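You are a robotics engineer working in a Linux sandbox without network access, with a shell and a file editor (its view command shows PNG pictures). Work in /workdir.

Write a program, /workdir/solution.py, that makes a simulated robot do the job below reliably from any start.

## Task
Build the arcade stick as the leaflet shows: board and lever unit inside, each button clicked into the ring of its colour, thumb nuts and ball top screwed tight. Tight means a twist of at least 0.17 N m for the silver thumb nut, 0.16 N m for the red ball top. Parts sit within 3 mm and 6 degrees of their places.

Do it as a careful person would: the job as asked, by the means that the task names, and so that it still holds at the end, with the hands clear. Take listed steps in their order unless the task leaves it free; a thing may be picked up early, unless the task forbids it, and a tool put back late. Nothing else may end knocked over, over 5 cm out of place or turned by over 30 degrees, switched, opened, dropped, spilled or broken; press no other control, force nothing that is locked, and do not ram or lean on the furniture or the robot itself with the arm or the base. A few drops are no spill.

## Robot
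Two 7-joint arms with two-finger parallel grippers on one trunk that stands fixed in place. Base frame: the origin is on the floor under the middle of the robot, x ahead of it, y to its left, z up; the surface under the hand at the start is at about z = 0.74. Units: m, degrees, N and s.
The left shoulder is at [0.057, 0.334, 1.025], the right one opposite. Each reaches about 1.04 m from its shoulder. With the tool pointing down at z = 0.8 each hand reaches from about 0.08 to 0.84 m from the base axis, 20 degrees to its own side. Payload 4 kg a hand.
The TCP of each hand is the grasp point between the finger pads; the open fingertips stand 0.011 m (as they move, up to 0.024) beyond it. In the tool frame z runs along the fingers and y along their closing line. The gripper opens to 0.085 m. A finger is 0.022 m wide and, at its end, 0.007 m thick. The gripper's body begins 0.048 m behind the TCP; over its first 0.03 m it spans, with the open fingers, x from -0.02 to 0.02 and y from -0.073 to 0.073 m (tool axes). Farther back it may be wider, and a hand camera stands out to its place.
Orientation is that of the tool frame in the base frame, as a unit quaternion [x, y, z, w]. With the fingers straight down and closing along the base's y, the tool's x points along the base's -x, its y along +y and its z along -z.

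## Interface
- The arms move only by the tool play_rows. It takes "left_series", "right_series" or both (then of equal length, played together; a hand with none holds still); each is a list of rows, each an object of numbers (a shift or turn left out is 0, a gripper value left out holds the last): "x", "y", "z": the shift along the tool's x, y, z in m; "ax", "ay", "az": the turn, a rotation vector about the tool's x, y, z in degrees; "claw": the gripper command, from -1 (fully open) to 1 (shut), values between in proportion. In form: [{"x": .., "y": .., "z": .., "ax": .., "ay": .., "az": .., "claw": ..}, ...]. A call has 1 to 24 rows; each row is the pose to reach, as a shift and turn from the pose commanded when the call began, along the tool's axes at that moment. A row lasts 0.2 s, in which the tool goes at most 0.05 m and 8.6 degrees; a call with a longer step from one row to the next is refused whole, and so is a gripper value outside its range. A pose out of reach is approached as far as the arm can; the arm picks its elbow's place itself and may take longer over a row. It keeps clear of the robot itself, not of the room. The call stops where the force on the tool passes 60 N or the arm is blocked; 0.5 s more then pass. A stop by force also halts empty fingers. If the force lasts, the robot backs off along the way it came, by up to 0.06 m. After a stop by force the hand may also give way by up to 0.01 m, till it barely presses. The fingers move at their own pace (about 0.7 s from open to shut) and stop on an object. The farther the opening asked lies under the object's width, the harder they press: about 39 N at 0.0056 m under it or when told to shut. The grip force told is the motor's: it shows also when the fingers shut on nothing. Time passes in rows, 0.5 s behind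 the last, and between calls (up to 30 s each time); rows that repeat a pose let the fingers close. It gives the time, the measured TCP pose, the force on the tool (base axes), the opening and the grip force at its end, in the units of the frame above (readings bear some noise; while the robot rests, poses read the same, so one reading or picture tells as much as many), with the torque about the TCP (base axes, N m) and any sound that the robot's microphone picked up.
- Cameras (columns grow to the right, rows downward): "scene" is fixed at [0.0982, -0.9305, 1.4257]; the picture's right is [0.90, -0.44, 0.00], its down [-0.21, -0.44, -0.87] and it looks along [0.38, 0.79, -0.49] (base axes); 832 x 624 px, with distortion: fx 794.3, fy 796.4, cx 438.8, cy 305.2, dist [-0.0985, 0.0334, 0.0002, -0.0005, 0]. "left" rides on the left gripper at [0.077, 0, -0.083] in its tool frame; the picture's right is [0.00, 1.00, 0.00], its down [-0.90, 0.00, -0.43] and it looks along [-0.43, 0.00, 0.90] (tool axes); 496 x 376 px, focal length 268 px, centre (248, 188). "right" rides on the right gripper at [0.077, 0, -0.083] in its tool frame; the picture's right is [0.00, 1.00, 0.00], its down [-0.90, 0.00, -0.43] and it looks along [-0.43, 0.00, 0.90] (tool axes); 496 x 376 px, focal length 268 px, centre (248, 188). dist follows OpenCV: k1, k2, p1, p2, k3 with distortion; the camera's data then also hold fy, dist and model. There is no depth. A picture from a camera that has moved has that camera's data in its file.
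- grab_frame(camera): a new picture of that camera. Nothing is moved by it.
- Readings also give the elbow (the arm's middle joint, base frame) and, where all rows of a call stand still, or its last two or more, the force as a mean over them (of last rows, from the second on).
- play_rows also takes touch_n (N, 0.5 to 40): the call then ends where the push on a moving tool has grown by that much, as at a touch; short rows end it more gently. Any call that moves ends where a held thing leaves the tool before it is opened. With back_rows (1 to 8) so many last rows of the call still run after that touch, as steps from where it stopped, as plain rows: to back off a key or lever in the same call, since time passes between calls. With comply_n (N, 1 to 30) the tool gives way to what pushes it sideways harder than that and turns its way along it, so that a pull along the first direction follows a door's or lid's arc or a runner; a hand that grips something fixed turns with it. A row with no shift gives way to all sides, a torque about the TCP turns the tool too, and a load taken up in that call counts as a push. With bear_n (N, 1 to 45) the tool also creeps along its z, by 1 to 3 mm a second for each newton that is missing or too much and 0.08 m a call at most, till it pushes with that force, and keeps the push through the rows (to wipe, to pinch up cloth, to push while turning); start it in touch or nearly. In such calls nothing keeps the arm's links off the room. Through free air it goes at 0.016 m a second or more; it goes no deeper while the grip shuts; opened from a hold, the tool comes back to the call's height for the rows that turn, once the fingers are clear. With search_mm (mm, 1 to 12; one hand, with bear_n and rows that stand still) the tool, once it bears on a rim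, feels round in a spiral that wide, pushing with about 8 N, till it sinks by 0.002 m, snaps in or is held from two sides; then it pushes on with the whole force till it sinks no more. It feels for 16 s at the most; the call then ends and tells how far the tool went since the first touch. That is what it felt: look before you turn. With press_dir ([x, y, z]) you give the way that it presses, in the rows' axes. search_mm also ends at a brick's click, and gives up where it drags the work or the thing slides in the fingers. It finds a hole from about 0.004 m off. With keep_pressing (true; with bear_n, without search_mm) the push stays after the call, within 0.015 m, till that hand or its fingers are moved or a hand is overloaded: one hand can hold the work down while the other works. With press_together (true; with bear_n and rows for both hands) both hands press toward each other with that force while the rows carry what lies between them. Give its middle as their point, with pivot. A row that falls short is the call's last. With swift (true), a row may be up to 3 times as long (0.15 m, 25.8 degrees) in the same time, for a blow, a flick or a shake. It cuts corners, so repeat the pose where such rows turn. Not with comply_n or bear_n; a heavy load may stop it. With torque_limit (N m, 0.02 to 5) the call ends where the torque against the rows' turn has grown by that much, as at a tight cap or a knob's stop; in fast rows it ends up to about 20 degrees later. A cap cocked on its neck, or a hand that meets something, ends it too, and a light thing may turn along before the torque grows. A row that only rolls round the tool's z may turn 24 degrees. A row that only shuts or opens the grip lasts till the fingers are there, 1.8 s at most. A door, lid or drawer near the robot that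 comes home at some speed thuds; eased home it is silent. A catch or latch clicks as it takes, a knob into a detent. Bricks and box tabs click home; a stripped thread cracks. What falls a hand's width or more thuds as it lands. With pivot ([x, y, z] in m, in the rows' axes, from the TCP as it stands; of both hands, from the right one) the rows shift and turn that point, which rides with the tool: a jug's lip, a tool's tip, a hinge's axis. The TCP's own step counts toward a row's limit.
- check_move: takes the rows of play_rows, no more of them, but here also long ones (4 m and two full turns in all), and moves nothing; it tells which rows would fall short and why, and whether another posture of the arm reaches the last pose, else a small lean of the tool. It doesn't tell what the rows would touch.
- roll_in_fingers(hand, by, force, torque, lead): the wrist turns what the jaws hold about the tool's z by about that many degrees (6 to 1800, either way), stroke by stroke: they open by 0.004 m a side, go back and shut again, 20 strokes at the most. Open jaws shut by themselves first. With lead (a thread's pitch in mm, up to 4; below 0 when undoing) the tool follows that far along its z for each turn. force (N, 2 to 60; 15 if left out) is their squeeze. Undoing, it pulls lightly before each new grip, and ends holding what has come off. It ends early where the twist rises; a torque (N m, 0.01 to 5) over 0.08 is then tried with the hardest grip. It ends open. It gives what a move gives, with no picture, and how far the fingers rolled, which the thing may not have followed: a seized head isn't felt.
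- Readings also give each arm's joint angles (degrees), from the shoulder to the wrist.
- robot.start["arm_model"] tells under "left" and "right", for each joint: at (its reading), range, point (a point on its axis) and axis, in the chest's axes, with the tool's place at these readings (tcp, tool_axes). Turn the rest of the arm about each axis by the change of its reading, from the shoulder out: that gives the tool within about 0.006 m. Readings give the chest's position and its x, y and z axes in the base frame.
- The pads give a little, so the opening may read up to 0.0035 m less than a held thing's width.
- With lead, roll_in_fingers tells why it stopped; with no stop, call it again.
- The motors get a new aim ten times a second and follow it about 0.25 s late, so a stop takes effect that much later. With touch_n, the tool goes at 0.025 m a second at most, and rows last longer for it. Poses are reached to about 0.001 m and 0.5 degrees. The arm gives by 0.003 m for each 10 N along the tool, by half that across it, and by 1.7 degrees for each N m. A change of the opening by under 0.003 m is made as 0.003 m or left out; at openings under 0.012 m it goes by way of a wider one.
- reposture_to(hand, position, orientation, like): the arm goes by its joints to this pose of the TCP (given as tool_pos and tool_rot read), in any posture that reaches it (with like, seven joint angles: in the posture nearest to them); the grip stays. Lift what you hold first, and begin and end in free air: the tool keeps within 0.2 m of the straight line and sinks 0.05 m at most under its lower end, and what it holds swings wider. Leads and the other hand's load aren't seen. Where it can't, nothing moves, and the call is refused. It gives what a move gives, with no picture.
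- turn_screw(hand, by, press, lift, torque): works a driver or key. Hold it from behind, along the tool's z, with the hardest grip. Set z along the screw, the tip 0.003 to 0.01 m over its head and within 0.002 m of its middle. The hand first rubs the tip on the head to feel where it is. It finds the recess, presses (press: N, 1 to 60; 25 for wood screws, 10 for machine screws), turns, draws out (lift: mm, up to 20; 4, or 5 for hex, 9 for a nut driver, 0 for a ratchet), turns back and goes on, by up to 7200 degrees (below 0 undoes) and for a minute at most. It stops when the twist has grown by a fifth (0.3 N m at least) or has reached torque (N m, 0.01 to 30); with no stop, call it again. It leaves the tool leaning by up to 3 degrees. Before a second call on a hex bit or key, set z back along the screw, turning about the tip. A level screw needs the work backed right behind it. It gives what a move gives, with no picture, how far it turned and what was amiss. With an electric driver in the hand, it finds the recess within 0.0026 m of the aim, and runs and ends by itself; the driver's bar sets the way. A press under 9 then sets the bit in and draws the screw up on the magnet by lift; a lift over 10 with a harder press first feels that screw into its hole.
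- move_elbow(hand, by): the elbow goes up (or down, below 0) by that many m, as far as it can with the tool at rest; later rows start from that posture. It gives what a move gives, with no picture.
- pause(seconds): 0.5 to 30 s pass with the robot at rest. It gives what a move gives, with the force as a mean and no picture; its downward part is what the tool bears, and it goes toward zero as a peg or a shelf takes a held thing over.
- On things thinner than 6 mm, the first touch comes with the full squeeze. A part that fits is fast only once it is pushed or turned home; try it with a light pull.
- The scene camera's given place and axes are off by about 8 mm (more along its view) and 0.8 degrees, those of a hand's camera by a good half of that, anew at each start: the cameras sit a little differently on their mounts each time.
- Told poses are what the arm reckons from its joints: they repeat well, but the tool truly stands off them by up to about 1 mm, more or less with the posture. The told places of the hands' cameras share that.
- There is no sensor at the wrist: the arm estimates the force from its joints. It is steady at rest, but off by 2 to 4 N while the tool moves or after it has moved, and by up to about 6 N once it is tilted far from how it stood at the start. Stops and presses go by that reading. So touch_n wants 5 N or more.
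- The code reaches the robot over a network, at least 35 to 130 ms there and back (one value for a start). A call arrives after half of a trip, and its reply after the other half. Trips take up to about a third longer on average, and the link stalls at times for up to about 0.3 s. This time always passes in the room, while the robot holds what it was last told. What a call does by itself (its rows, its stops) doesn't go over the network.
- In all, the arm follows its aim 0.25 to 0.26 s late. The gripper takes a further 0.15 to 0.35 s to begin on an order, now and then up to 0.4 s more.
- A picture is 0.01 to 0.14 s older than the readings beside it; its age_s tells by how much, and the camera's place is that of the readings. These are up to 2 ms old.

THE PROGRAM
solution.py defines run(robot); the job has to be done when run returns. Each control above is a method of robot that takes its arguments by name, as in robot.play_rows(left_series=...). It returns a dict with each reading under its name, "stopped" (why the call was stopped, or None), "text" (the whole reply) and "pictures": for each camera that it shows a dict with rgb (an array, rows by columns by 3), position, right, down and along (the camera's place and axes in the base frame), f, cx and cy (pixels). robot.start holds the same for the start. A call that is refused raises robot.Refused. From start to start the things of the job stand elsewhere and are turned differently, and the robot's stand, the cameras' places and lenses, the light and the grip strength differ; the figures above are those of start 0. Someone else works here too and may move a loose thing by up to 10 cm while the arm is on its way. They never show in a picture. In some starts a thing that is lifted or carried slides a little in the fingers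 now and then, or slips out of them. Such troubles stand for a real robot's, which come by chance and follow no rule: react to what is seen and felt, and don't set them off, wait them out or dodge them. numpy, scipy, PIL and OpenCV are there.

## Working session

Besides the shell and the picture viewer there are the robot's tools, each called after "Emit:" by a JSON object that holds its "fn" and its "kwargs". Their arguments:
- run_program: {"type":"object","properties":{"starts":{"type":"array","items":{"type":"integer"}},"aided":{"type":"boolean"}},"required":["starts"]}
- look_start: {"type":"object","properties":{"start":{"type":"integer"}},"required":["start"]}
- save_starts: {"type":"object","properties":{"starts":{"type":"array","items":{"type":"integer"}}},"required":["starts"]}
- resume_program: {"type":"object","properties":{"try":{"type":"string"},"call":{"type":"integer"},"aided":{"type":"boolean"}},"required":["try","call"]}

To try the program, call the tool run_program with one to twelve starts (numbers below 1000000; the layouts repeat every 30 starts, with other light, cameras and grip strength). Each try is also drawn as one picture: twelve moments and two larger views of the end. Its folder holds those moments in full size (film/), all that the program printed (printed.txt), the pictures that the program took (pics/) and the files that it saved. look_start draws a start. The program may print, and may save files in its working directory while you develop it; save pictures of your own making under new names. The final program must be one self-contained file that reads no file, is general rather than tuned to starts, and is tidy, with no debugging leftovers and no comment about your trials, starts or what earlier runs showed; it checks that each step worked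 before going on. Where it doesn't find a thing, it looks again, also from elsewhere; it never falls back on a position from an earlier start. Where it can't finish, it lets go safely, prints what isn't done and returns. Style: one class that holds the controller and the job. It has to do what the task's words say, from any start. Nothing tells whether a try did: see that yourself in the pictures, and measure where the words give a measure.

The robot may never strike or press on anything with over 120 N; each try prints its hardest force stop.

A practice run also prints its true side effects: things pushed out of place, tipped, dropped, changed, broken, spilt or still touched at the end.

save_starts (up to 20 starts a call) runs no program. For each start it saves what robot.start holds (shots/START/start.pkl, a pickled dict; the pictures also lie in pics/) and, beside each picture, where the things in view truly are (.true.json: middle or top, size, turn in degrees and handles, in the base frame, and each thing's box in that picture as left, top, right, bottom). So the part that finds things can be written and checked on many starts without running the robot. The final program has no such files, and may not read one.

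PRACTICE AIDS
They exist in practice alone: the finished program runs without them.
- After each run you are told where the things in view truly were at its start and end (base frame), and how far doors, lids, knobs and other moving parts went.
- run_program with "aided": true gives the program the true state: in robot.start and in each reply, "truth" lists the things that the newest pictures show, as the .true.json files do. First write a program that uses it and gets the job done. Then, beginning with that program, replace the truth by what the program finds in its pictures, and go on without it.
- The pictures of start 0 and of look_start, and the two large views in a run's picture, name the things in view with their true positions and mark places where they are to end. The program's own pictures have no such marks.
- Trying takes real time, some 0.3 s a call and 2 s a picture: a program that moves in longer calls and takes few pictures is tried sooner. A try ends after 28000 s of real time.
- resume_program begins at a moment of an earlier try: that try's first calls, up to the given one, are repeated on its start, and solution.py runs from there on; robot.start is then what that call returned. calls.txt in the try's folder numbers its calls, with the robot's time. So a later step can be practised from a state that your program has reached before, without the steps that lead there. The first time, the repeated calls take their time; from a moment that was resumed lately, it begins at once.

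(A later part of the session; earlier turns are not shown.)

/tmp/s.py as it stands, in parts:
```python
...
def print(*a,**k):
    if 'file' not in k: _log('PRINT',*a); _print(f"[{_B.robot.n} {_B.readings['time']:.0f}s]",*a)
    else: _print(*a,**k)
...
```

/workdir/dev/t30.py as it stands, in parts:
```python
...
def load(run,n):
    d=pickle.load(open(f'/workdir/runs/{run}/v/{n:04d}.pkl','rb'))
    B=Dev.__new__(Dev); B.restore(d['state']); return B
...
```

```bash
cd /workdir && W=230 ./lg 034_202 20 66 | grep -v look_around; W=260 ./lg 034_202 245 300 | grep -v 'FIT'
```

```text
24 40s FIT get_bearings/calibrate_on_panel d [-0.79 1.63 0.] r [0. 0. 0.68] at [723.21 501.63 762.] yaw -92.32 n 4784 sup 0.95 mount [-0.57 0.03 -1.05] [-0.32 0.24 0.07]
24 40s STEP 0 board case (48, 14, 15) real 84
25 52s l uncover/slide_panel/take/travel/rise/move 1 [723.9 499. 888.1] y-66 l0 e [-0.2 -0.7 0.3] F [-0.6 0.5 1.3] Tz 0.08 w85.2 g0 J-111
26 56s l uncover/slide_panel/take/travel 21 [712.8 508.3 888.] y127 l0 e [0. 0.1 0.2] F [-2. 0.9 1.6] Tz 0.02 w32.4 g0 J50
27 58s l uncover/slide_panel/take/travel 7 [710.4 510. 887.8] y88 l0 e [0.4 -0.2 0.] F [-1.7 0.8 1.9] Tz 0.04 w32.4 g0 J88
28 58s FIT uncover/slide_panel/take/confirm d [-0.05 -0.03 0.] r [0. 0. 0.06] at [723.16 501.6 762.] yaw -92.26 n 751 sup 0.99
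29 60s l uncover/slide_panel/take/travel 5 [710.2 509.9 823.] y88 l0 e [0.2 -0.2 0.2] F [-2. 0.3 -0.2] Tz 0.01 w32.4 g0 J86
30 60s FIT uncover/slide_panel/take/confirm d [0.3 -0.03 0.] r [0. 0. -0.06] at [723.46 501.56 762.] yaw -92.32 n 620 sup 0.93
31 61s l uncover/slide_panel/take/move 1 [710.4 509.6 815.8] y88 l0 e [0.1 -0.5 0.] F [-2.2 0.3 0.] Tz 0.05 w32.4 g0 J86
32 63s l uncover/slide_panel/take/move 6 [710.3 509.6 787.3] y88 l0 e [0. -0.5 -0.5] F [-2.4 -0.1 0.6] Tz -0.01 w32.4 g0 J85
33 64s l uncover/slide_panel/take/close_on/fing 1 [710.4 509.8 789.9] y88 l0 e [0.1 -0.3 2.1] F [-2.7 0. 3.5] Tz -0.11 w0.0 g26 J85
34 66s l uncover/slide_panel/take/close_on/fing 1 [710.3 509.9 787.9] y88 l0 e [0. -0.2 0.1] F [-2. 1.2 1.6] Tz -0.04 w32.0 g0 J85
34 66s PRINT Trying again: the panel did not come between the fingers as it should.
41 76s FIT take_stock/note_fallen/fit_fallen d [-0.53 -0.33 1.98] r [0.03 0.01 0.72] at [723.47 501.67 761.98] yaw -92.28 n 2659 sup 0.96
41 76s FIT take_stock/note_fallen/fit_fallen d [-0.53 -0.33 1.98] r [0.03 0.01 0.72] at [723.47 501.67 761.98] yaw -92.28 n 2659 sup 0.96
41 76s FIT take_stock/note_fallen/fit_fallen d [0.12 -0.36 1.9] r [-0.66 -14.97 0.71] at [723.47 501.67 761.99] yaw -92.28 n 2659 sup 0.96
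41 76s FIT take_stock/note_fallen/fit_fallen d [-0.49 0.32 1.9] r [15.01 -0.68 0.71] at [723.47 501.67 761.99] yaw -92.28 n 2659 sup 0.96
41 76s FIT take_stock/note_fallen/fit_fallen d [-1.17 -0.29 1.9] r [0.72 14.99 0.72] at [723.47 501.67 761.98] yaw -92.28 n 2659 sup 0.96
41 76s FIT take_stock/note_fallen/fit_fallen d [-0.56 -0.97 1.9] r [-14.96 0.7 0.72] at [723.47 501.67 761.98] yaw -92.28 n 2659 sup 0.96
41 76s FIT take_stock/note_fallen/fit_fallen d [-0.39 -0.17 1.77] r [-0.01 0.14 0.68] at [723.61 501.83 761.77] yaw 87.68 n 2825 sup 0.31
41 76s FIT take_stock/note_fallen/fit_fallen d [-1.02 -0.1 1.68] r [0.66 15.13 0.66] at [723.63 501.87 761.76] yaw 87.67 n 2824 sup 0.30
41 76s FIT take_stock/note_fallen/fit_fallen d [-0.41 -0.8 1.68] r [-15.01 0.84 0.69] at [723.62 501.85 761.76] yaw 87.67 n 2824 sup 0.30
41 76s FIT take_stock/note_fallen/fit_fallen d [0.27 -0.18 1.67] r [-0.73 -14.83 0.67] at [723.63 501.85 761.76] yaw 87.67 n 2825 sup 0.31
41 76s FIT take_stock/note_fallen/fit_fallen d [-0.35 0.49 1.68] r [14.96 -0.55 0.65] at [723.62 501.84 761.77] yaw 87.67 n 2825 sup 0.31
41 76s FIT take_stock/note_fallen/fit_fallen d [0. 0. 0.] at [932. 216. 797.] yaw 21.00 n 0 sup 0.00
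41 76s FIT take_stock/note_fallen/fit_fallen d [0. 0. 0.] at [932. 216. 797.] yaw 21.00 n 0 sup 0.00
41 76s FIT take_stock/note_fallen/fit_fallen d [-0.03 0.09 -0.13] r [-0.42 -0.67 -0.34] at [932.2 215.49 796.96] yaw 20.53 n 24 sup 0.08
41 76s FIT take_stock/note_fallen/fit_fallen d [-0.34 0.11 -0.25] r [-1.29 -1.21 0.11] at [932.26 216.34 796.84] yaw 21.10 n 26 sup 0.08
41 76s FIT take_stock/note_fallen/fit_fallen d [0. 0. 0.] at [931.77 216.6 797.09] yaw 21.00 n 0 sup 0.00
41 76s FIT take_stock/note_fallen/fit_fallen d [0. 0. 0.] at [931.4 215.77 797.09] yaw 21.00 n 0 sup 0.00
41 76s FIT take_stock/note_fallen/fit_fallen d [0. 0. 0.] at [932. 216. 797.] yaw -159.00 n 0 sup 0.00
41 76s FIT take_stock/note_fallen/fit_fallen d [0. 0. 0.] at [931.77 216.6 797.09] yaw -159.00 n 0 sup 0.00
41 76s FIT take_stock/note_fallen/fit_fallen d [0. 0. 0.] at [931.4 215.77 797.09] yaw -159.00 n 0 sup 0.00
41 76s FIT take_stock/note_fallen/fit_fallen d [-0.03 0.09 -0.13] r [-0.42 -0.67 -0.34] at [932.2 215.49 796.96] yaw -159.47 n 24 sup 0.08
41 76s FIT take_stock/note_fallen/fit_fallen d [-0.34 0.11 -0.25] r [-1.29 -1.21 0.11] at [932.26 216.34 796.84] yaw -158.90 n 26 sup 0.08
41 76s FIT take_stock/note_fallen/fit_fallen d [-3.43 -0.94 1.79] r [-7.08 -20.83 2.43] at [462.57 163.06 761.79] yaw -64.39 n 55 sup 0.24
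41 76s FIT take_stock/note_fallen/fit_fallen d [-3.43 -0.94 1.79] r [-7.08 -20.83 2.43] at [462.57 163.06 761.79] yaw -64.39 n 55 sup 0.24
41 76s FIT take_stock/note_fallen/fit_fallen d [0. 0. 0.] at [465.4 163.77 760.09] yaw -69.00 n 15 sup 0.00
41 76s FIT take_stock/note_fallen/fit_fallen d [0. 0. 0.] at [466.23 163.4 760.09] yaw -69.00 n 14 sup 0.00
41 76s FIT take_stock/note_fallen/fit_fallen d [0. 0. 0.] at [466.6 164.23 760.09] yaw -69.00 n 0 sup 0.00
41 76s FIT take_stock/note_fallen/fit_fallen d [-0.05 -0.04 0.08] r [-0.01 -0.5 -0.27] at [465.72 164.57 760.16] yaw -69.27 n 5 sup 0.40
41 76s FIT take_stock/note_fallen/fit_fallen d [-3.43 -0.94 1.79] r [-7.08 -20.83 2.43] at [462.57 163.06 761.79] yaw 115.61 n 55 sup 0.24
41 76s FIT take_stock/note_fallen/fit_fallen d [0. 0. 0.] at [466.6 164.23 760.09] yaw 111.00 n 0 sup 0.00
41 76s FIT take_stock/note_fallen/fit_fallen d [-0.05 -0.04 0.08] r [-0.01 -0.5 -0.27] at [465.72 164.57 760.16] yaw 110.73 n 5 sup 0.40
41 76s FIT take_stock/note_fallen/fit_fallen d [0. 0. 0.] at [465.4 163.77 760.09] yaw 111.00 n 15 sup 0.00
41 76s FIT take_stock/note_fallen/fit_fallen d [0. 0. 0.] at [466.23 163.4 760.09] yaw 111.00 n 14 sup 0.00
41 76s FIT take_stock/note_fallen/fit_fallen d [-3.9 -0.73 1.86] r [-8.78 -28.76 2.9] at [486.1 191.27 781.86] yaw -61.92 n 75 sup 0.20
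41 76s FIT take_stock/note_fallen/fit_fallen d [-3.9 -0.73 1.86] r [-8.78 -28.76 2.9] at [486.1 191.27 781.86] yaw -61.92 n 75 sup 0.20
41 76s FIT take_stock/note_fallen/fit_fallen d [-0.73 1.78 -0.31] r [-1.34 -0.61 10.01] at [488.66 193.55 779.77] yaw -59.39 n 77 sup 0.05
41 76s FIT take_stock/note_fallen/fit_fallen d [-0.84 -0.19 1.01] r [6.77 -3.95 8.34] at [489.39 191.2 781.1] yaw -60.90 n 62 sup 0.05
41 76s FIT take_stock/note_fallen/fit_fallen d [-0.06 -0.03 0.08] r [1.55 0.45 1.57] at [490.54 192.2 780.16] yaw -67.87 n 11 sup 0.55
41 76s FIT take_stock/note_fallen/fit_fallen d [0.4 0.82 -1.24] r [5.13 9.01 7.71] at [490.17 193.42 778.84] yaw -60.82 n 17 sup 0.41
41 76s FIT take_stock/note_fallen/fit_fallen d [-4.02 -0.78 1.76] r [-9.07 -28.19 3.78] at [485.98 191.22 781.76] yaw 118.86 n 84 sup 0.17
41 76s FIT take_stock/note_fallen/fit_fallen d [-0.06 -0.03 0.08] r [1.55 0.45 1.57] at [490.54 192.2 780.16] yaw 112.13 n 11 sup 0.55
41 76s FIT take_stock/note_fallen/fit_fallen d [0.4 0.82 -1.24] r [5.13 9.01 7.71] at [490.17 193.42 778.84] yaw 119.18 n 17 sup 0.41
41 76s FIT take_stock/note_fallen/fit_fallen d [-0.32 -0.18 0.46] r [4.35 -1.43 3.34] at [489.07 191.58 780.54] yaw 115.17 n 68 sup 0.03
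41 76s FIT take_stock/note_fallen/fit_fallen d [-0.37 -0.29 0.12] r [-0.06 -4.42 3.44] at [489.86 191.1 780.2] yaw 114.50 n 114 sup 0.08
41 76s FIT take_stock/note_fallen/fit_fallen d [0. 0. 0.] at [996. 818. 740.] yaw 108.00 n 0 sup 0.00
41 76s FIT take_stock/note_fallen/fit_fallen d [0. 0. 0.] at [996. 818. 740.] yaw 108.00 n 0 sup 0.00
41 76s FIT take_stock/note_fallen/fit_fallen d [0. 0. 0.] at [996.62 818.2 740.09] yaw 108.00 n 0 sup 0.00
41 76s FIT take_stock/note_fallen/fit_fallen d [0. 0. 0.] at [995.8 818.62 740.09] yaw 108.00 n 0 sup 0.00
41 76s FIT take_stock/note_fallen/fit_fallen d [0. 0. 0.] at [995.38 817.8 740.09] yaw 108.00 n 0 sup 0.00
41 76s FIT take_stock/note_fallen/fit_fallen d [0. 0. 0.] at [996.2 817.38 740.09] yaw 108.00 n 0 sup 0.00
41 76s FIT take_stock/note_fallen/fit_fallen d [0. 0. 0.] at [996. 818. 740.] yaw -72.00 n 0 sup 0.00
41 76s FIT take_stock/note_fallen/fit_fallen d [0. 0. 0.] at [995.38 817.8 740.09] yaw -72.00 n 0 sup 0.00
41 76s FIT take_stock/note_fallen/fit_fallen d [0. 0. 0.] at [996.2 817.38 740.09] yaw -72.00 n 0 sup 0.00
41 76s FIT take_stock/note_fallen/fit_fallen d [0. 0. 0.] at [996.62 818.2 740.09] yaw -72.00 n 0 sup 0.00
41 76s FIT take_stock/note_fallen/fit_fallen d [0. 0. 0.] at [995.8 818.62 740.09] yaw -72.00 n 0 sup 0.00
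41 76s FIT take_stock/note_fallen/fit_fallen d [0.21 0.08 0.21] r [-2.44 0.85 1.73] at [950.21 764.08 780.21] yaw 109.70 n 9 sup 0.11
41 76s FIT take_stock/note_fallen/fit_fallen d [0.21 0.08 0.21] r [-2.44 0.85 1.73] at [950.21 764.08 780.21] yaw 109.70 n 9 sup 0.11
41 76s FIT take_stock/note_fallen/fit_fallen d [-0.4 -0.14 -0.17] r [-1.55 0.81 0.3] at [950.22 764.06 779.91] yaw 108.61 n 50 sup 0.04
41 76s FIT take_stock/note_fallen/fit_fallen d [0.29 0.05 0.22] r [-1.85 1.65 1.77] at [950.09 764.66 780.3] yaw 109.75 n 62 sup 0.05
41 76s FIT take_stock/note_fallen/fit_fallen d [0. 0. 0.] at [949.38 763.8 780.09] yaw 108.00 n 0 sup 0.00
41 76s FIT take_stock/note_fallen/fit_fallen d [0. 0. 0.] at [950.2 763.38 780.09] yaw 108.00 n 0 sup 0.00
41 76s FIT take_stock/note_fallen/fit_fallen d [0.21 0.08 0.21] r [-2.44 0.85 1.73] at [950.21 764.08 780.21] yaw -70.30 n 9 sup 0.11
41 76s FIT take_stock/note_fallen/fit_fallen d [0. 0. 0.] at [949.38 763.8 780.09] yaw -72.00 n 0 sup 0.00
41 76s FIT take_stock/note_fallen/fit_fallen d [0. 0. 0.] at [950.2 763.38 780.09] yaw -72.00 n 0 sup 0.00
41 76s FIT take_stock/note_fallen/fit_fallen d [-0.4 -0.14 -0.17] r [-1.55 0.81 0.3] at [950.22 764.06 779.91] yaw -71.39 n 50 sup 0.04
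41 76s FIT take_stock/note_fallen/fit_fallen d [0.29 0.05 0.22] r [-1.85 1.65 1.77] at [950.09 764.66 780.3] yaw -70.25 n 62 sup 0.05
41 76s FIT take_stock/note_fallen/fit_fallen d [0. 0. 0.] at [442. 138. 740.] yaw -69.00 n 0 sup 0.00
41 76s FIT take_stock/note_fallen/fit_fallen d [0. 0. 0.] at [442. 138. 740.] yaw -69.00 n 0 sup 0.00
41 76s FIT take_stock/note_fallen/fit_fallen d [0. 0. 0.] at [441.4 137.77 740.09] yaw -69.00 n 0 sup 0.00
41 76s FIT take_stock/note_fallen/fit_fallen d [0. 0. 0.] at [442.23 137.4 740.09] yaw -69.00 n 0 sup 0.00
41 76s FIT take_stock/note_fallen/fit_fallen d [0. 0. 0.] at [442.6 138.23 740.09] yaw -69.00 n 0 sup 0.00
41 76s FIT take_stock/note_fallen/fit_fallen d [0.03 0.02 -0.04] r [-3.59 -0.23 -2.78] at [441.8 138.62 740.04] yaw -71.81 n 11 sup 0.45
41 76s FIT take_stock/note_fallen/fit_fallen d [0. 0. 0.] at [442. 138. 740.] yaw 111.00 n 0 sup 0.00
41 76s FIT take_stock/note_fallen/fit_fallen d [0. 0. 0.] at [442.6 138.23 740.09] yaw 111.00 n 0 sup 0.00
41 76s FIT take_stock/note_fallen/fit_fallen d [0.03 0.02 -0.04] r [-3.59 -0.23 -2.78] at [441.8 138.62 740.04] yaw 108.19 n 11 sup 0.45
41 76s FIT take_stock/note_fallen/fit_fallen d [0. 0. 0.] at [441.4 137.77 740.09] yaw 111.00 n 0 sup 0.00
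41 76s FIT take_stock/note_fallen/fit_fallen d [0. 0. 0.] at [442.23 137.4 740.09] yaw 111.00 n 0 sup 0.00
41 76s FIT take_stock/note_fallen/fit_fallen d [-0.03 -0.01 -0.03] r [0.36 -0.11 -0.34] at [973.97 789.99 759.97] yaw 107.66 n 2 sup 0.50
41 76s FIT take_stock/note_fallen/fit_fallen d [-0.03 -0.01 -0.03] r [0.36 -0.11 -0.34] at [973.97 789.99 759.97] yaw 107.66 n 2 sup 0.50
41 76s FIT take_stock/note_fallen/fit_fallen d [0. 0. 0.] at [974.62 790.2 760.09] yaw 108.00 n 7 sup 0.00
41 76s FIT take_stock/note_fallen/fit_fallen d [0. 0. 0.] at [973.8 790.62 760.09] yaw 108.00 n 0 sup 0.00
41 76s FIT take_stock/note_fallen/fit_fallen d [0. 0. 0.] at [973.38 789.8 760.09] yaw 108.00 n 0 sup 0.00
41 76s FIT take_stock/note_fallen/fit_fallen d [0. 0. 0.] at [974.2 789.38 760.09] yaw 108.00 n 0 sup 0.00
41 76s FIT take_stock/note_fallen/fit_fallen d [-0.03 -0.01 -0.03] r [0.36 -0.11 -0.34] at [973.97 789.99 759.97] yaw -72.34 n 2 sup 0.50
41 76s FIT take_stock/note_fallen/fit_fallen d [0. 0. 0.] at [973.38 789.8 760.09] yaw -72.00 n 0 sup 0.00
41 76s FIT take_stock/note_fallen/fit_fallen d [0. 0. 0.] at [974.2 789.38 760.09] yaw -72.00 n 0 sup 0.00
41 76s FIT take_stock/note_fallen/fit_fallen d [0. 0. 0.] at [974.62 790.2 760.09] yaw -72.00 n 7 sup 0.00
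41 76s FIT take_stock/note_fallen/fit_fallen d [0. 0. 0.] at [973.8 790.62 760.09] yaw -72.00 n 0 sup 0.00
41 76s FIT take_stock/note_fallen/fit_fallen d [-0.06 -0.02 0.07] r [1.55 -2.62 1.5] at [505.94 215.98 797.07] yaw -67.52 n 57 sup 0.04
41 76s FIT take_stock/note_fallen/fit_fallen d [-0.06 -0.02 0.07] r [1.55 -2.62 1.5] at [505.94 215.98 797.07] yaw -67.52 n 57 sup 0.04
41 76s FIT take_stock/note_fallen/fit_fallen d [0. 0. 0.] r [-0.99 0.85 -1.35] at [505.4 215.77 797.09] yaw -70.52 n 72 sup 0.00
41 76s FIT take_stock/note_fallen/fit_fallen d [0.07 0.24 -0.29] r [-2.4 -0.32 -2.08] at [506.3 215.64 796.79] yaw -71.09 n 97 sup 0.01
41 76s FIT take_stock/note_fallen/fit_fallen d [-0.11 -0.92 1.17] r [7.84 -4.64 -9.77] at [506.49 215.31 798.26] yaw -80.89 n 8 sup 0.75
41 76s FIT take_stock/note_fallen/fit_fallen d [0.29 0.56 -0.86] r [5.96 7.55 6.68] at [506.06 217.17 796.22] yaw -61.97 n 22 sup 0.27
41 76s FIT take_stock/note_fallen/fit_fallen d [-0.06 -0.02 0.07] r [1.55 -2.62 1.5] at [505.94 215.98 797.07] yaw 112.48 n 57 sup 0.04
41 76s FIT take_stock/note_fallen/fit_fallen d [-0.11 -0.92 1.17] r [7.84 -4.64 -9.77] at [506.49 215.31 798.26] yaw 99.11 n 8 sup 0.75
41 76s FIT take_stock/note_fallen/fit_fallen d [0.29 0.56 -0.86] r [5.96 7.55 6.68] at [506.06 217.17 796.22] yaw 118.03 n 22 sup 0.27
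41 76s FIT take_stock/note_fallen/fit_fallen d [2.7 1.02 -1.97] r [-1.24 7.62 -0.53] at [508.09 216.79 795.12] yaw 111.00 n 98 sup 0.05
41 76s FIT take_stock/note_fallen/fit_fallen d [-0.82 2.84 -0.92] r [-3.8 5.22 3.26] at [505.42 218.23 796.17] yaw 114.18 n 128 sup 0.07
41 76s FIT take_stock/note_fallen/fit_fallen d [-0.58 0.25 1.26] r [-4.14 -3.42 -3.7] at [489.42 764.25 781.26] yaw -162.78 n 84 sup 0.14
41 76s FIT take_stock/note_fallen/fit_fallen d [-0.58 0.25 1.26] r [-4.14 -3.42 -3.7] at [489.42 764.25 781.26] yaw -162.78 n 84 sup 0.14
41 76s FIT take_stock/note_fallen/fit_fallen d [-1.32 -0.33 1.62] r [-3.27 1.7 1.53] at [488.45 764.27 781.71] yaw -158.15 n 139 sup 0.12
41 76s FIT take_stock/note_fallen/fit_fallen d [0.46 -0.07 -0.88] r [7.65 -1.24 1.51] at [489.86 763.69 779.2] yaw -157.26 n 164 sup 0.09
41 76s FIT take_stock/note_fallen/fit_fallen d [1.94 -0.18 -1.42] r [17.59 -9.76 15.72] at [492.17 763.22 778.67] yaw -145.92 n 103 sup 0.16
41 76s FIT take_stock/note_fallen/fit_fallen d [0.04 -0.3 1.44] r [-4.65 4.71 -4.22] at [490.65 763.93 781.52] yaw -163.07 n 76 sup 0.18
41 76s FIT take_stock/note_fallen/fit_fallen d [0.75 -1.33 -2.07] r [8.4 -2.27 6.19] at [490.75 762.67 777.93] yaw 27.53 n 83 sup 0.14
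41 76s FIT take_stock/note_fallen/fit_fallen d [0.61 0.22 -0.96] r [14.78 -28.15 15.44] at [490.84 763.62 779.12] yaw 28.63 n 22 sup 0.95
41 76s FIT take_stock/note_fallen/fit_fallen d [0.13 -0.17 -0.26] r [1.46 1.79 -0.41] at [490.73 764.07 779.83] yaw 20.57 n 56 sup 0.02
41 76s FIT take_stock/note_fallen/fit_fallen d [3.91 -0.05 -0.2] r [-3.19 5.44 -4.63] at [493.68 764.55 779.89] yaw 14.80 n 195 sup 0.09
< truncated lines 123-183 >
...len/fit_fallen d [0. 0. 0.] at [468.23 165.4 760.09] yaw -69.00 n 14 sup 0.00
65 136s FIT take_stock/note_fallen/fit_fallen d [0.52 0.31 -0.71] r [1.16 6.11 3.4] at [469.12 166.54 759.37] yaw -66.35 n 9 sup 0.56
65 136s FIT take_stock/note_fallen/fit_fallen d [-0.04 -0.04 0.07] r [1.32 -0.21 0.58] at [467.73 166.57 760.16] yaw -68.43 n 5 sup 0.40
65 136s FIT take_stock/note_fallen/fit_fallen d [-3.29 -0.7 1.77] r [-5.9 -23.35 0.99] at [464.71 165.3 761.77] yaw 114.51 n 60 sup 0.22
65 136s FIT take_stock/note_fallen/fit_fallen d [0.52 0.31 -0.71] r [1.16 6.11 3.4] at [469.12 166.54 759.37] yaw 113.65 n 9 sup 0.56
65 136s FIT take_stock/note_fallen/fit_fallen d [-0.04 -0.04 0.07] r [1.32 -0.21 0.58] at [467.73 166.57 760.16] yaw 111.57 n 5 sup 0.40
65 136s FIT take_stock/note_fallen/fit_fallen d [0. 0. 0.] at [467.4 165.77 760.09] yaw 111.00 n 17 sup 0.00
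65 136s FIT take_stock/note_fallen/fit_fallen d [0. 0. 0.] at [468.23 165.4 760.09] yaw 111.00 n 14 sup 0.00
65 136s FIT take_stock/note_fallen/fit_fallen d [-0.45 -0.22 0.55] r [3.88 -3.18 1.4] at [443.55 137.78 740.55] yaw -67.69 n 21 sup 0.19
65 136s FIT take_stock/note_fallen/fit_fallen d [-0.45 -0.22 0.55] r [3.88 -3.18 1.4] at [443.55 137.78 740.55] yaw -67.69 n 21 sup 0.19
65 136s FIT take_stock/note_fallen/fit_fallen d [0. 0. 0.] at [443.4 137.77 740.09] yaw -69.00 n 0 sup 0.00
65 136s FIT take_stock/note_fallen/fit_fallen d [0. 0. 0.] at [444.23 137.4 740.09] yaw -69.00 n 0 sup 0.00
65 136s FIT take_stock/note_fallen/fit_fallen d [0. 0. 0.] at [444.6 138.23 740.09] yaw -69.00 n 0 sup 0.00
65 136s FIT take_stock/note_fallen/fit_fallen d [0.15 0.13 -0.26] r [-1.23 1.43 0.] at [443.92 138.73 739.83] yaw -69.00 n 4 sup 0.50
65 136s FIT take_stock/note_fallen/fit_fallen d [-0.45 -0.22 0.55] r [3.88 -3.18 1.4] at [443.55 137.78 740.55] yaw 112.31 n 21 sup 0.19
65 136s FIT take_stock/note_fallen/fit_fallen d [0. 0. 0.] at [444.6 138.23 740.09] yaw 111.00 n 0 sup 0.00
65 136s FIT take_stock/note_fallen/fit_fallen d [0.15 0.13 -0.26] r [-1.23 1.43 0.] at [443.92 138.73 739.83] yaw 111.00 n 4 sup 0.50
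65 136s FIT take_stock/note_fallen/fit_fallen d [0. 0. 0.] at [443.4 137.77 740.09] yaw 111.00 n 0 sup 0.00
65 136s FIT take_stock/note_fallen/fit_fallen d [0. 0. 0.] at [444.23 137.4 740.09] yaw 111.00 n 0 sup 0.00
65 136s FIT take_stock/note_fallen/fit_fallen d [0. 0. 0.] at [996. 818. 740.] yaw 108.00 n 0 sup 0.00
65 136s FIT take_stock/note_fallen/fit_fallen d [0. 0. 0.] at [996. 818. 740.] yaw 108.00 n 0 sup 0.00
65 136s FIT take_stock/note_fallen/fit_fallen d [0. 0. 0.] at [996.62 818.2 740.09] yaw 108.00 n 0 sup 0.00
65 136s FIT take_stock/note_fallen/fit_fallen d [0. 0. 0.] at [995.8 818.62 740.09] yaw 108.00 n 0 sup 0.00
65 136s FIT take_stock/note_fallen/fit_fallen d [0. 0. 0.] at [995.38 817.8 740.09] yaw 108.00 n 0 sup 0.00
65 136s FIT take_stock/note_fallen/fit_fallen d [0. 0. 0.] at [996.2 817.38 740.09] yaw 108.00 n 0 sup 0.00
65 136s FIT take_stock/note_fallen/fit_fallen d [0. 0. 0.] at [996. 818. 740.] yaw -72.00 n 0 sup 0.00
65 136s FIT take_stock/note_fallen/fit_fallen d [0. 0. 0.] at [995.38 817.8 740.09] yaw -72.00 n 0 sup 0.00
65 136s FIT take_stock/note_fallen/fit_fallen d [0. 0. 0.] at [996.2 817.38 740.09] yaw -72.00 n 0 sup 0.00
65 136s FIT take_stock/note_fallen/fit_fallen d [0. 0. 0.] at [996.62 818.2 740.09] yaw -72.00 n 0 sup 0.00
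65 136s FIT take_stock/note_fallen/fit_fallen d [0. 0. 0.] at [995.8 818.62 740.09] yaw -72.00 n 0 sup 0.00
65 136s FIT take_stock/note_fallen/fit_fallen d [0.4 0.14 0.25] r [-0.66 1.56 1.68] at [950.4 764.14 780.25] yaw 109.68 n 15 sup 0.13
65 136s FIT take_stock/note_fallen/fit_fallen d [0.4 0.14 0.25] r [-0.66 1.56 1.68] at [950.4 764.14 780.25] yaw 109.68 n 15 sup 0.13
65 136s FIT take_stock/note_fallen/fit_fallen d [0. 0. 0.] r [-0.17 -0.16 -0.45] at [950.62 764.2 780.09] yaw 107.60 n 47 sup 0.00
65 136s FIT take_stock/note_fallen/fit_fallen d [3.68 0.47 1.32] r [8.25 17.95 3.81] at [953.48 765.09 781.41] yaw 113.59 n 39 sup 0.31
65 136s FIT take_stock/note_fallen/fit_fallen d [0. 0. 0.] at [949.38 763.8 780.09] yaw 108.00 n 0 sup 0.00
65 136s FIT take_stock/note_fallen/fit_fallen d [0. 0. 0.] at [950.2 763.38 780.09] yaw 108.00 n 0 sup 0.00
65 136s FIT take_stock/note_fallen/fit_fallen d [0.4 0.14 0.25] r [-0.66 1.56 1.68] at [950.4 764.14 780.25] yaw -70.32 n 15 sup 0.13
65 136s FIT take_stock/note_fallen/fit_fallen d [0. 0. 0.] at [949.38 763.8 780.09] yaw -72.00 n 0 sup 0.00
65 136s FIT take_stock/note_fallen/fit_fallen d [0. 0. 0.] at [950.2 763.38 780.09] yaw -72.00 n 0 sup 0.00
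65 136s FIT take_stock/note_fallen/fit_fallen d [0. 0. 0.] r [-0.17 -0.16 -0.45] at [950.62 764.2 780.09] yaw -72.40 n 47 sup 0.00
65 136s FIT take_stock/note_fallen/fit_fallen d [3.68 0.47 1.32] r [8.25 17.95 3.81] at [953.48 765.09 781.41] yaw -66.41 n 39 sup 0.31
65 136s FIT take_stock/note_fallen/fit_fallen d [-0.88 1.34 0.12] r [0.49 -1.84 6.42] at [505.12 217.34 797.12] yaw -62.58 n 62 sup 0.05
65 136s FIT take_stock/note_fallen/fit_fallen d [-0.88 1.34 0.12] r [0.49 -1.84 6.42] at [505.12 217.34 797.12] yaw -62.58 n 62 sup 0.05
65 136s FIT take_stock/note_fallen/fit_fallen d [-0.14 -0.06 0.17] r [0.75 -0.72 1.13] at [505.25 215.71 797.26] yaw -67.76 n 70 sup 0.01
65 136s FIT take_stock/note_fallen/fit_fallen d [0.48 -0.88 0.04] r [-3.09 -3.73 -1.41] at [506.71 214.51 797.13] yaw -70.32 n 98 sup 0.01
65 136s FIT take_stock/note_fallen/fit_fallen d [-0.57 -0.23 0.64] r [1.76 -3.88 -0.08] at [506.04 216.01 797.72] yaw -69.16 n 14 sup 0.36
65 136s FIT take_stock/note_fallen/fit_fallen d [0.02 0.02 -0.03] r [3.65 -3.54 1.06] at [505.79 216.62 797.05] yaw -68.02 n 4 sup 0.50
65 136s FIT take_stock/note_fallen/fit_fallen d [-2.59 3.37 0.47] r [-5.1 -24.39 -0.69] at [503.41 219.37 797.47] yaw 112.88 n 82 sup 0.09
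65 136s FIT take_stock/note_fallen/fit_fallen d [-0.57 -0.23 0.64] r [1.76 -3.88 -0.08] at [506.04 216.01 797.72] yaw 110.84 n 14 sup 0.36
65 136s FIT take_stock/note_fallen/fit_fallen d [0.02 0.02 -0.03] r [3.65 -3.54 1.06] at [505.79 216.62 797.05] yaw 111.98 n 4 sup 0.50
65 136s FIT take_stock/note_fallen/fit_fallen d [-1.22 -0.54 0.56] r [-1.74 -2.29 4.08] at [504.18 215.23 797.65] yaw 114.44 n 73 sup 0.03
65 136s FIT take_stock/note_fallen/fit_fallen d [-2.77 0.06 2.88] r [5.08 -24.65 3.77] at [503.46 215.45 799.97] yaw 115.97 n 75 sup 0.17
65 136s FIT take_stock/note_fallen/fit_fallen d [-0.94 0.02 1.11] r [-2.93 -4.63 -3.94] at [489.06 764.02 781.11] yaw -163.07 n 82 sup 0.15
65 136s FIT take_stock/note_fallen/fit_fallen d [-0.94 0.02 1.11] r [-2.93 -4.63 -3.94] at [489.06 764.02 781.11] yaw -163.07 n 82 sup 0.15
65 136s FIT take_stock/note_fallen/fit_fallen d [-0.85 2.48 1.94] r [-1.31 4.92 -1.78] at [488.92 767.08 782.03] yaw -162.16 n 139 sup 0.09
65 136s FIT take_stock/note_fallen/fit_fallen d [1.11 -1.06 -2.38] r [6.09 0.65 -0.21] at [490.5 762.71 777.7] yaw -159.13 n 158 sup 0.08
65 136s FIT take_stock/note_fallen/fit_fallen d [0.6 -0.07 -0.71] r [14.53 -28.1 16.76] at [490.83 763.32 779.37] yaw -150.14 n 13 sup 1.00
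65 136s FIT take_stock/note_fallen/fit_fallen d [-0.25 0.44 0.64] r [-3.38 3.73 -5.32] at [490.36 764.68 780.72] yaw -164.24 n 75 sup 0.17
65 136s FIT take_stock/note_fallen/fit_fallen d [0.64 -2.38 -2.6] r [9.74 -4.38 5.45] at [490.64 761.62 777.4] yaw 26.96 n 84 sup 0.13
65 136s FIT take_stock/note_fallen/fit_fallen d [0.54 0.27 -0.94] r [15.17 -28.38 14.89] at [490.77 763.67 779.15] yaw 28.11 n 21 sup 1.00
65 136s FIT take_stock/note_fallen/fit_fallen d [-0.53 0.2 0.72] r [-2.53 -16.24 0.43] at [490.07 764.43 780.81] yaw 20.40 n 18 sup 0.39
65 136s FIT take_stock/note_fallen/fit_fallen d [3.49 -1.29 -0.74] r [-1.62 6.54 -7.27] at [493.26 763.31 779.35] yaw 11.90 n 211 sup 0.10
65 136s FIT take_stock/note_fallen/fit_fallen d [3.26 -3.08 -2.43] r [9.82 -3.67 -4.33] at [492.65 760.69 777.65] yaw 17.13 n 209 sup 0.08
65 136s FIT take_stock/note_fallen/fit_fallen d [-1.74 2.34 -0.23] r [-4.42 1.26 -4.25] at [442.26 820.34 739.77] yaw -163.16 n 82 sup 0.21
65 136s FIT take_stock/note_fallen/fit_fallen d [-1.74 2.34 -0.23] r [-4.42 1.26 -4.25] at [442.26 820.34 739.77] yaw -163.16 n 82 sup 0.21
65 136s FIT take_stock/note_fallen/fit_fallen d [0. 0. 0.] at [443.77 818.6 740.09] yaw -159.00 n 0 sup 0.00
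65 136s FIT take_stock/note_fallen/fit_fallen d [-1.04 -0.12 1.36] r [-1.64 -5.63 -6.39] at [442.36 817.65 741.45] yaw -165.54 n 28 sup 0.43
65 136s FIT take_stock/note_fallen/fit_fallen d [-0.07 0.16 0.2] r [-1.88 -1.05 0.58] at [444.17 817.55 740.29] yaw -158.51 n 15 sup 0.07
65 136s FIT take_stock/note_fallen/fit_fallen d [-0.12 0.53 0.42] r [-3.74 3.44 -1.17] at [444.48 818.76 740.51] yaw -160.08 n 68 sup 0.21
65 136s FIT take_stock/note_fallen/fit_fallen d [-0.58 0.4 0.56] r [-4.78 -1.02 -6.53] at [443.42 818.4 740.56] yaw 14.48 n 71 sup 0.07
65 136s FIT take_stock/note_fallen/fit_fallen d [-0.07 0.16 0.2] r [-1.88 -1.05 0.58] at [444.17 817.55 740.29] yaw 21.49 n 15 sup 0.07
65 136s FIT take_stock/note_fallen/fit_fallen d [-0.8 1.44 -1.01] r [-11.89 16.85 -15.9] at [443.81 819.67 739.08] yaw 6.22 n 103 sup 0.13
65 136s FIT take_stock/note_fallen/fit_fallen d [0. 0. 0.] at [443.77 818.6 740.09] yaw 21.00 n 0 sup 0.00
65 136s FIT take_stock/note_fallen/fit_fallen d [-0.14 1.06 0.95] r [-6.55 -2.37 2.54] at [443.25 818.83 741.03] yaw 23.56 n 17 sup 0.06
245 469s l screw/fing 1 [709.2 307.1 825.2] y-95 l0 e [0.3 0.4 0.2] F [-2.8 0.4 0.] Tz 0.04 w33.2 g0 J-113
246 470s l screw/rise/move 2 [708.5 306.7 864.8] y-95 l0 e [-0.4 0. -0.2] F [-2.5 0.6 0.3] Tz 0.08 w33.2 g0 J-112
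247 471s l travel/rise/move 1 [708.4 306.7 875.] y-95 l0 e [-0.5 0. -0.] F [-2.1 1. 0.2] Tz 0.09 w33.2 g0 J-111
248 472s l travel 3 [708.4 306.7 875.] y-95 l0 e [-0.5 -0. -0.] F [-2.1 0.9 0.3] Tz 0.09 w85.2 g0 J-111
249 472s STEP 4 nut panel (123, 78, 5.4) real 645
250 476s l take/travel 13 [416.6 42.2 867.6] y-130 l0 e [1. -1.3 -0.2] F [-3. 1.1 0.6] Tz 0.04 w39.2 g0 J-138
252 478s l take/travel 5 [416.6 42.3 802.9] y-130 l0 e [0.9 -1.4 0.1] F [-2. 1.8 0.1] Tz 0.04 w39.2 g0 J-146
254 479s l take/move 1 [416.3 43.4 796.3] y-130 l0 e [0.7 -0.7 0.5] F [-2.7 0.6 0.9] Tz 0.06 w39.2 g0 J-147
255 480s l take/move 6 [416.3 43.6 768.1] y-130 l0 e [0.7 -0.5 0.3] F [-2.1 1.4 1.] Tz 0.03 w39.2 g0 J-150
256 482s l take/close_on/fing 1 [416.3 43.5 768.] y-130 l0 e [0.7 -0.6 0.2] F [-2.1 1.5 0.9] Tz 0.04 w23.2 g36 J-150
258 484s l insert/travel/rise/move 4 [416.3 43.5 879.] y-130 l0 e [0.7 -0.6 0.7] F [-2.6 2.4 0.5] Tz 0.06 w23.2 g36 J-146
259 485s l insert/travel 10 [558.5 52.9 878.6] y-124 l0 e [-159.5 -8.3 0.3] F [-3.6 1.2 0.6] Tz 0.02 w23.2 g36 J-127
259 485s PRINT Trying again: the left hand was held up on its way.
260 487s l put_back/set_down/travel 8 [415.7 44.4 808.3] y-130 l0 e [0.1 0.4 0.3] F [-1.2 1.3 1.1] Tz -0.11 w23.2 g36 J-148
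261 489s l put_back/set_down/move 8 [415.5 43.9 769.] y-130 l0 e [-0.1 -0.1 0.3] F [-2.1 1.4 2.1] Tz 0.13 w23.2 g35 J-150
262 490s l put_back/set_down/let_go/fing 1 [415.5 43.9 769.3] y-130 l0 e [-0.1 -0.1 0.6] F [-2.1 1.4 2.1] Tz 0.13 w34.4 g0 J-150
263 491s l put_back/set_down/let_go/rise/move 2 [415.7 43.4 809.] y-130 l0 e [0.1 -0.6 0.3] F [-1.7 1.9 -0.2] Tz 0.04 w34.4 g0 J-149
264 493s l look_around/look_from/travel/rise/move 5 [416. 44.3 940.4] y-130 l0 e [0.4 0.3 0.4] F [-2.7 0.5 0.3] Tz 0.05 w34.4 g0 J-143
265 499s l look_around/look_from/travel 21 [544.8 54.4 940.] y67 l0 e [-7.2 1.9 0.] F [-2.1 1.1 0.] Tz 0.03 w85.2 g0 J44
265 499s PRINT Trying again: the left hand was held up on its way.
266 501s l look_around/look_from/travel 5 [545.7 55.6 940.2] y51 l0 e [0.9 1.2 0.2] F [-1.5 1.4 -1.2] Tz -0.03 w85.2 g0 J62
268 503s l look_around/look_from/travel 15 [546. 55.5 940.3] y85 l0 e [1.2 1.1 0.3] F [-2.2 1. 0.7] Tz 0.06 w85.2 g0 J28
268 503s PRINT Trying again: the left hand was held up on its way.
269 504s l look_around/look_from/travel 7 [545.5 55.8 940.1] y51 l0 e [-0.5 0.3 0.1] F [-1.7 -0.1 1.2] Tz -0.03 w85.2 g0 J61
271 508s l look_around/look_from/travel 15 [546.1 55.9 940.] y150 l0 e [0.1 0.4 0.] F [-1.9 1.8 -1.1] Tz 0.07 w85.2 g0 J-38
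273 512s l look_around/look_from/travel 15 [546.4 56. 940.] y-110 l0 e [0.4 0.5 0.] F [-2.6 2.5 1.2] Tz 0.01 w85.2 g0 J-139
275 516s l take/travel 8 [415.8 43.4 867.5] y-110 l0 e [-0.3 -0.2 -0.3] F [-3. 2.3 1.8] Tz 0.06 w39.6 g0 J-163
277 518s l take/travel 5 [415.6 42.8 802.9] y-110 l0 e [-0.3 -0.7 0.1] F [-1.6 1.2 2.1] Tz 0.0 w39.6 g0 J-166
279 518s l take/move 1 [415.3 43.8 796.1] y-110 l0 e [-0.6 0.2 0.3] F [-1.9 0.4 0.] Tz 0.01 w39.6 g0 J-167
280 520s l take/move 6 [415.2 43.8 768.2] y-110 l0 e [-0.7 0.2 0.4] F [-2.8 1.3 1.2] Tz 0.13 w39.6 g0 J-170
281 522s l take/close_on/fing 1 [415.2 43.8 768.2] y-110 l0 e [-0.7 0.2 0.4] F [-2.8 1.2 1.4] Tz 0.13 w24.8 g36 J-170
283 523s l insert/travel/rise/move 4 [415.8 44.4 879.5] y-110 l0 e [-0.1 0.8 1.] F [-2.9 1. 1.] Tz -0.09 w24.8 g36 J-165
284 525s l insert/travel 10 [562.6 53.3 878.1] y-104 l0 e [-155.1 -8. -0.4] F [-1.8 1.3 0.4] Tz 0.01 w24.8 g36 J-146
284 525s PRINT Trying again: the left hand was held up on its way.
285 527s l put_back/set_down/travel 8 [414.6 44.2 808.7] y-110 l1 e [-1.1 0.4 0.5] F [-2.4 0.6 0.5] Tz 0.05 w24.8 g36 J-168
286 529s l put_back/set_down/move 8 [414.9 43.5 769.6] y-110 l1 e [-0.8 -0.3 0.7] F [-2. 0.8 1.9] Tz 0.04 w24.8 g36 J-170
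287 530s l put_back/set_down/let_go/fing 1 [414.9 43.5 769.7] y-110 l0 e [-0.8 -0.3 0.8] F [-2.7 0.8 1.3] Tz -0.04 w34.0 g0 J-170
288 531s l put_back/set_down/let_go/rise/move 2 [415.4 44.2 809.8] y-110 l0 e [-0.3 0.4 0.9] F [-3.1 1.1 -0.3] Tz 0.03 w34.0 g0 J-169
289 533s l look_around/look_from/travel/rise/move 5 [414.7 44.1 941.5] y-110 l0 e [-1. 0.3 1.5] F [-3.6 0.5 -0.8] Tz -0.05 w34.0 g0 J-161
290 538s l look_around/look_from/travel 21 [540.8 52.9 940.8] y84 l1 e [1.7 1.1 0.8] F [-3.1 1.7 0.4] Tz -0.1 w84.8 g0 J26
291 538s l look_around/look_from/travel 6 [546.5 54.9 940.6] y74 l0 e [-16.1 1.6 0.6] F [-3.2 1.5 0.8] Tz -0.01 w84.8 g0 J36
291 538s PRINT Trying again: the left hand was held up on its way.
292 540s l look_around/look_from/travel 5 [547.7 55.5 940.6] y51 l0 e [1.2 0.6 0.6] F [-3. 1.3 0.5] Tz -0.01 w84.8 g0 J62
294 544s l look_around/look_from/travel 15 [547.5 56.4 940.9] y151 l0 e [1. 1.5 0.9] F [-2.3 0.4 1.2] Tz 0.01 w84.8 g0 J-38
296 546s l look_around/look_from/travel 15 [547.9 55.8 940.7] y-178 l0 e [1.4 0.9 0.7] F [-3. 0.8 0.7] Tz 0.09 w84.8 g0 J-70
296 546s PRINT Trying again: the left hand was held up on its way.
297 549s l look_around/look_from/travel 18 [548.9 57.5 941.1] y67 l0 e [1. 1.7 1.1] F [-2. 1.2 0.4] Tz 0.03 w84.8 g0 J43
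297 549s PRINT Trying again: the left hand was held up on its way.
298 551s l look_around/look_from/travel 5 [548.9 57.8 940.] y51 l0 e [0. 0.3 0.] F [-3.5 1.4 2.5] Tz 0.1 w84.8 g0 J61
300 554s l look_around/look_from/travel 15 [548.8 57.3 939.6] y151 l0 e [-0.1 -0.2 -0.4] F [-2.9 0.9 1.1] Tz 0.03 w84.8 g0 J-39
```

```bash
cd /workdir && sed -i 's#log.txt | sed#log.txt | grep -v fit_fallen | sed#' lg && W=200 ./lg 034_202 1 340 ' r [a-z]' | tail -8; sed -n '259p;265p;284p' runs/034_start202/calls.txt | cut -c1-600; ls runs/034_start202 runs/034_start202/film
```

```text
2 8s r get_bearings/calibrate/survey/look_from/travel 15 [619.9 19.5 969.6] y-90 l0 e [-0.1 -0.5 -0.4] F [0.5 1.6 -0.3] Tz 0.09 w85.2 g0 J56
4 10s r get_bearings/calibrate/survey/look_from/travel 6 [639.7 -129.9 970.1] y-90 l0 e [-0.3 0.1 0.1] F [0. 1.1 -0.6] Tz 0.06 w85.2 g0 J68
6 12s r get_bearings/calibrate/survey/look_from/travel 6 [620.8 -279.9 970.4] y-90 l0 e [0.8 0.1 0.4] F [-0.4 1.2 -0.7] Tz -0.08 w85.2 g0 J81
8 15s r get_bearings/calibrate/survey/use/travel 9 [440.8 -440.6 969.6] y-140 l0 e [0.8 -0.6 -0.4] F [-1.4 1.4 1.1] Tz 0.03 w85.2 g0 J57
259 484.8 s play_rows
265 498.9 s play_rows
284 524.8 s play_rows
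runs/034_start202:
calls.txt
film
film.png
log.txt
pics
printed.txt
solution.py
step0.pkl
step1.pkl
step2.pkl
step3.pkl
step4.pkl
v

runs/034_start202/film:
00_0s.png
01_33s.png
02_58s.png
03_104s.png
04_132s.png
05_187s.png
06_222s.png
07_285s.png
08_356s.png
09_448s.png
10_527s.png
11_627s.png
```

```bash
cd /workdir && python -c "
import cv2,numpy as np
a=[cv2.imread('runs/034_start202/film/'+f) for f in ('10_527s.png','11_627s.png')]
print(a[0].shape)
cv2.imwrite('v/a.png',np.hstack(a))"; python - <<'EOF'
import pickle
for k in (2,3,4):
    n,d=pickle.load(open(f'/workdir/runs/034_start202/step{k}.pkl','rb'))
    r=d['readings']; print(n,{k:r[k] for k in r if 'joint' in k or 'elbow' in k or 'tool_pos' in k})
print(r['text'])
EOF
```

```text
(400, 640, 3)
156 {'left_tool_pos': [0.6652, 0.2419, 0.8791], 'left_joint angles': [160.0, -69.0, 100.8, 63.4, 66.6, 90.4, -43.7], 'left_elbow': [0.4319, 0.4509, 1.181], 'right_tool_pos': [0.4405, -0.4406, 0.9697], 'right_joint angles': [-14.6, 16.4, 2.2, 101.9, -0.7, 61.6, 57.3], 'right_elbow': [0.174, -0.365, 1.4279], "left joints allow a turn about the tool's z of": [220.0, -140.0], "right joints allow a turn about the tool's z of": [300.0, -190.0]}
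193 {'left_tool_pos': [0.617, 0.1915, 0.9071], 'left_joint angles': [161.4, -69.8, 89.9, 71.5, 70.9, 96.5, 33.8], 'left_elbow': [0.436, 0.444, 1.176], 'right_tool_pos': [0.4405, -0.4406, 0.9697], 'right_joint angles': [-14.7, 16.4, 2.2, 101.9, -0.7, 61.6, 57.3], 'right_elbow': [0.174, -0.365, 1.4279], "left joints allow a turn about the tool's z of": [140.0, -230.0], "right joints allow a turn about the tool's z of": [300.0, -190.0]}
249 {'left_tool_pos': [0.7084, 0.3067, 0.875], 'left_joint angles': [160.1, -68.0, 111.5, 51.0, 59.7, 88.6, -111.2], 'left_elbow': [0.429, 0.4491, 1.1879], 'right_tool_pos': [0.4405, -0.4406, 0.9697], 'right_joint angles': [-14.7, 16.4, 2.2, 101.9, -0.7, 61.6, 57.3], 'right_elbow': [0.174, -0.365, 1.4279], "left joints allow a turn about the tool's z of": [290.0, -70.0], "right joints allow a turn about the tool's z of": [300.0, -190.0]}
taken
```

View /workdir/v/a.png

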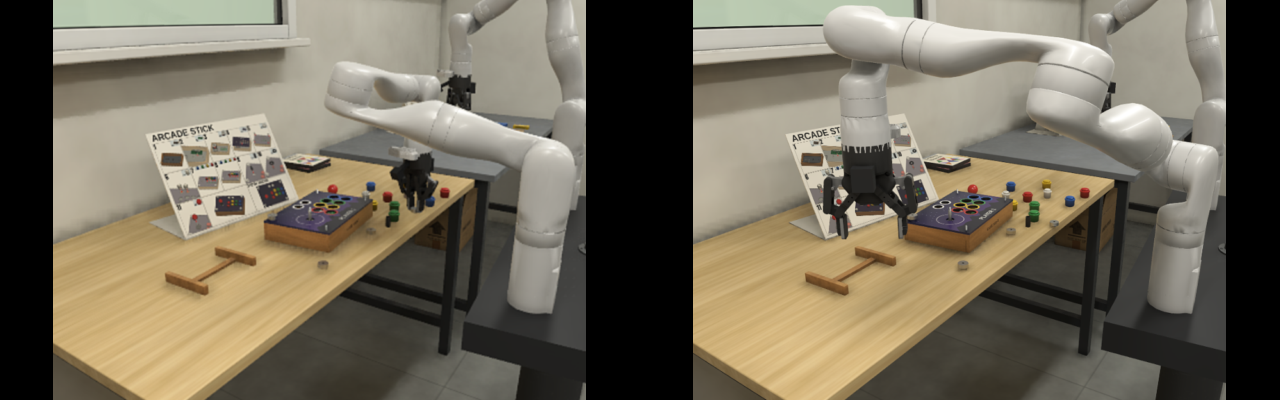

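```bash
cd /workdir && W=200 ./lg 034_202 9 27 ' l [a-z]' | sed 's/get_bearings.//; s/look_from.//'; python - <<'EOF'
import pickle,glob
for k in (0,1):
    n,d=pickle.load(open(f'/workdir/runs/034_start202/step{k}.pkl','rb'))
    r=d['readings']; print(n,{k:r[k] for k in r if k.startswith('left') and ('joint' in k or 'elbow' in k or 'tool_pos' in k)})
# postures in all runs
for run in sorted(glob.glob('/workdir/runs/0[23][3-9]_start*')):
    out=[]
    for k in (0,1,2,3,10,19):
        try: n,d=pickle.load(open(f'{run}/step{k}.pkl','rb'))
        except: continue
        j=d['readings']['left_joint angles']; out.append((round(j[0]),round(j[1]),round(j[2])))
    if any(o[1]<0 or abs(o[0])>90 for o in out): print(run[-12:],out)
EOF
```

```text
9 16s l calibrate/survey/travel 3 [490.4 720.6 969.8] y120 l0 e [0.4 0.6 -0.2] F [-0.7 0.3 2.] Tz -0.08 w85.2 g0 J74
11 18s l calibrate/survey/travel 7 [570. 560.1 969.7] y90 l0 e [0. 0.1 -0.3] F [-2.1 -0.8 0.6] Tz 0.0 w85.2 g0 J82
13 20s l calibrate/survey/travel 7 [569.3 400.3 969.6] y90 l0 e [-0.7 0.3 -0.4] F [-2. 0.5 1.1] Tz -0.05 w85.2 g0 J63
15 22s l calibrate/survey/travel 7 [569.9 240.4 969.4] y90 l0 e [-0.1 0.4 -0.6] F [-2. 1. 0.6] Tz 0.04 w85.2 g0 J47
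17 24s l calibrate/survey/travel 7 [569.5 80.1 969.6] y90 l0 e [-0.5 0.1 -0.4] F [-1.2 0.8 0.6] Tz 0.01 w85.2 g0 J34
19 33s l calibrate_on_panel/look_around/travel 17 [724.8 500. 865.6] y94 l0 e [0.8 -0. 0.6] F [-2.3 -0.9 0.5] Tz 0.0 w85.2 g0 J83
21 36s l calibrate_on_panel/look_around/travel 15 [724.3 500.1 865.8] y-166 l0 e [0.3 0.1 0.8] F [-1.8 -1.1 -0.3] Tz -0.01 w85.2 g0 J-16
23 40s l calibrate_on_panel/look_around/travel 15 [724.5 499.1 865.3] y-66 l0 e [0.5 -0.9 0.3] F [-1.6 1.8 -0.2] Tz 0.07 w85.2 g0 J-112
25 52s l uncover/slide_panel/take/travel/rise/move 1 [723.9 499. 888.1] y-66 l0 e [-0.2 -0.7 0.3] F [-0.6 0.5 1.3] Tz 0.08 w85.2 g0 J-111
26 56s l uncover/slide_panel/take/travel 21 [712.8 508.3 888.] y127 l0 e [0. 0.1 0.2] F [-2. 0.9 1.6] Tz 0.02 w32.4 g0 J50
27 58s l uncover/slide_panel/take/travel 7 [710.4 510. 887.8] y88 l0 e [0.4 -0.2 0.] F [-1.7 0.8 1.9] Tz 0.04 w32.4 g0 J88
24 {'left_tool_pos': [0.7245, 0.4991, 0.8653], 'left_joint angles': [152.8, -67.0, 134.8, 36.6, 41.1, 85.7, -112.1], 'left_elbow': [0.41, 0.4921, 1.1939], "left joints allow a turn about the tool's z of": [290.0, -70.0]}
115 {'left_tool_pos': [0.6736, 0.1165, 0.8642], 'left_joint angles': [175.4, -72.9, 100.3, 52.8, 70.2, 91.9, 40.9], 'left_elbow': [0.46, 0.35, 1.1539], "left joints allow a turn about the tool's z of": [130.0, -210.0]}
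034_start202 [(153, -67, 135), (175, -73, 100), (160, -69, 101), (161, -70, 90)]
```

Emit:
{"fn": "save_starts", "kwargs": {"starts": [202]}}

```text
shots/202: start.pkl, pics/000_scene.true.json, pics/000_right.true.json, pics/000_left.true.json
```

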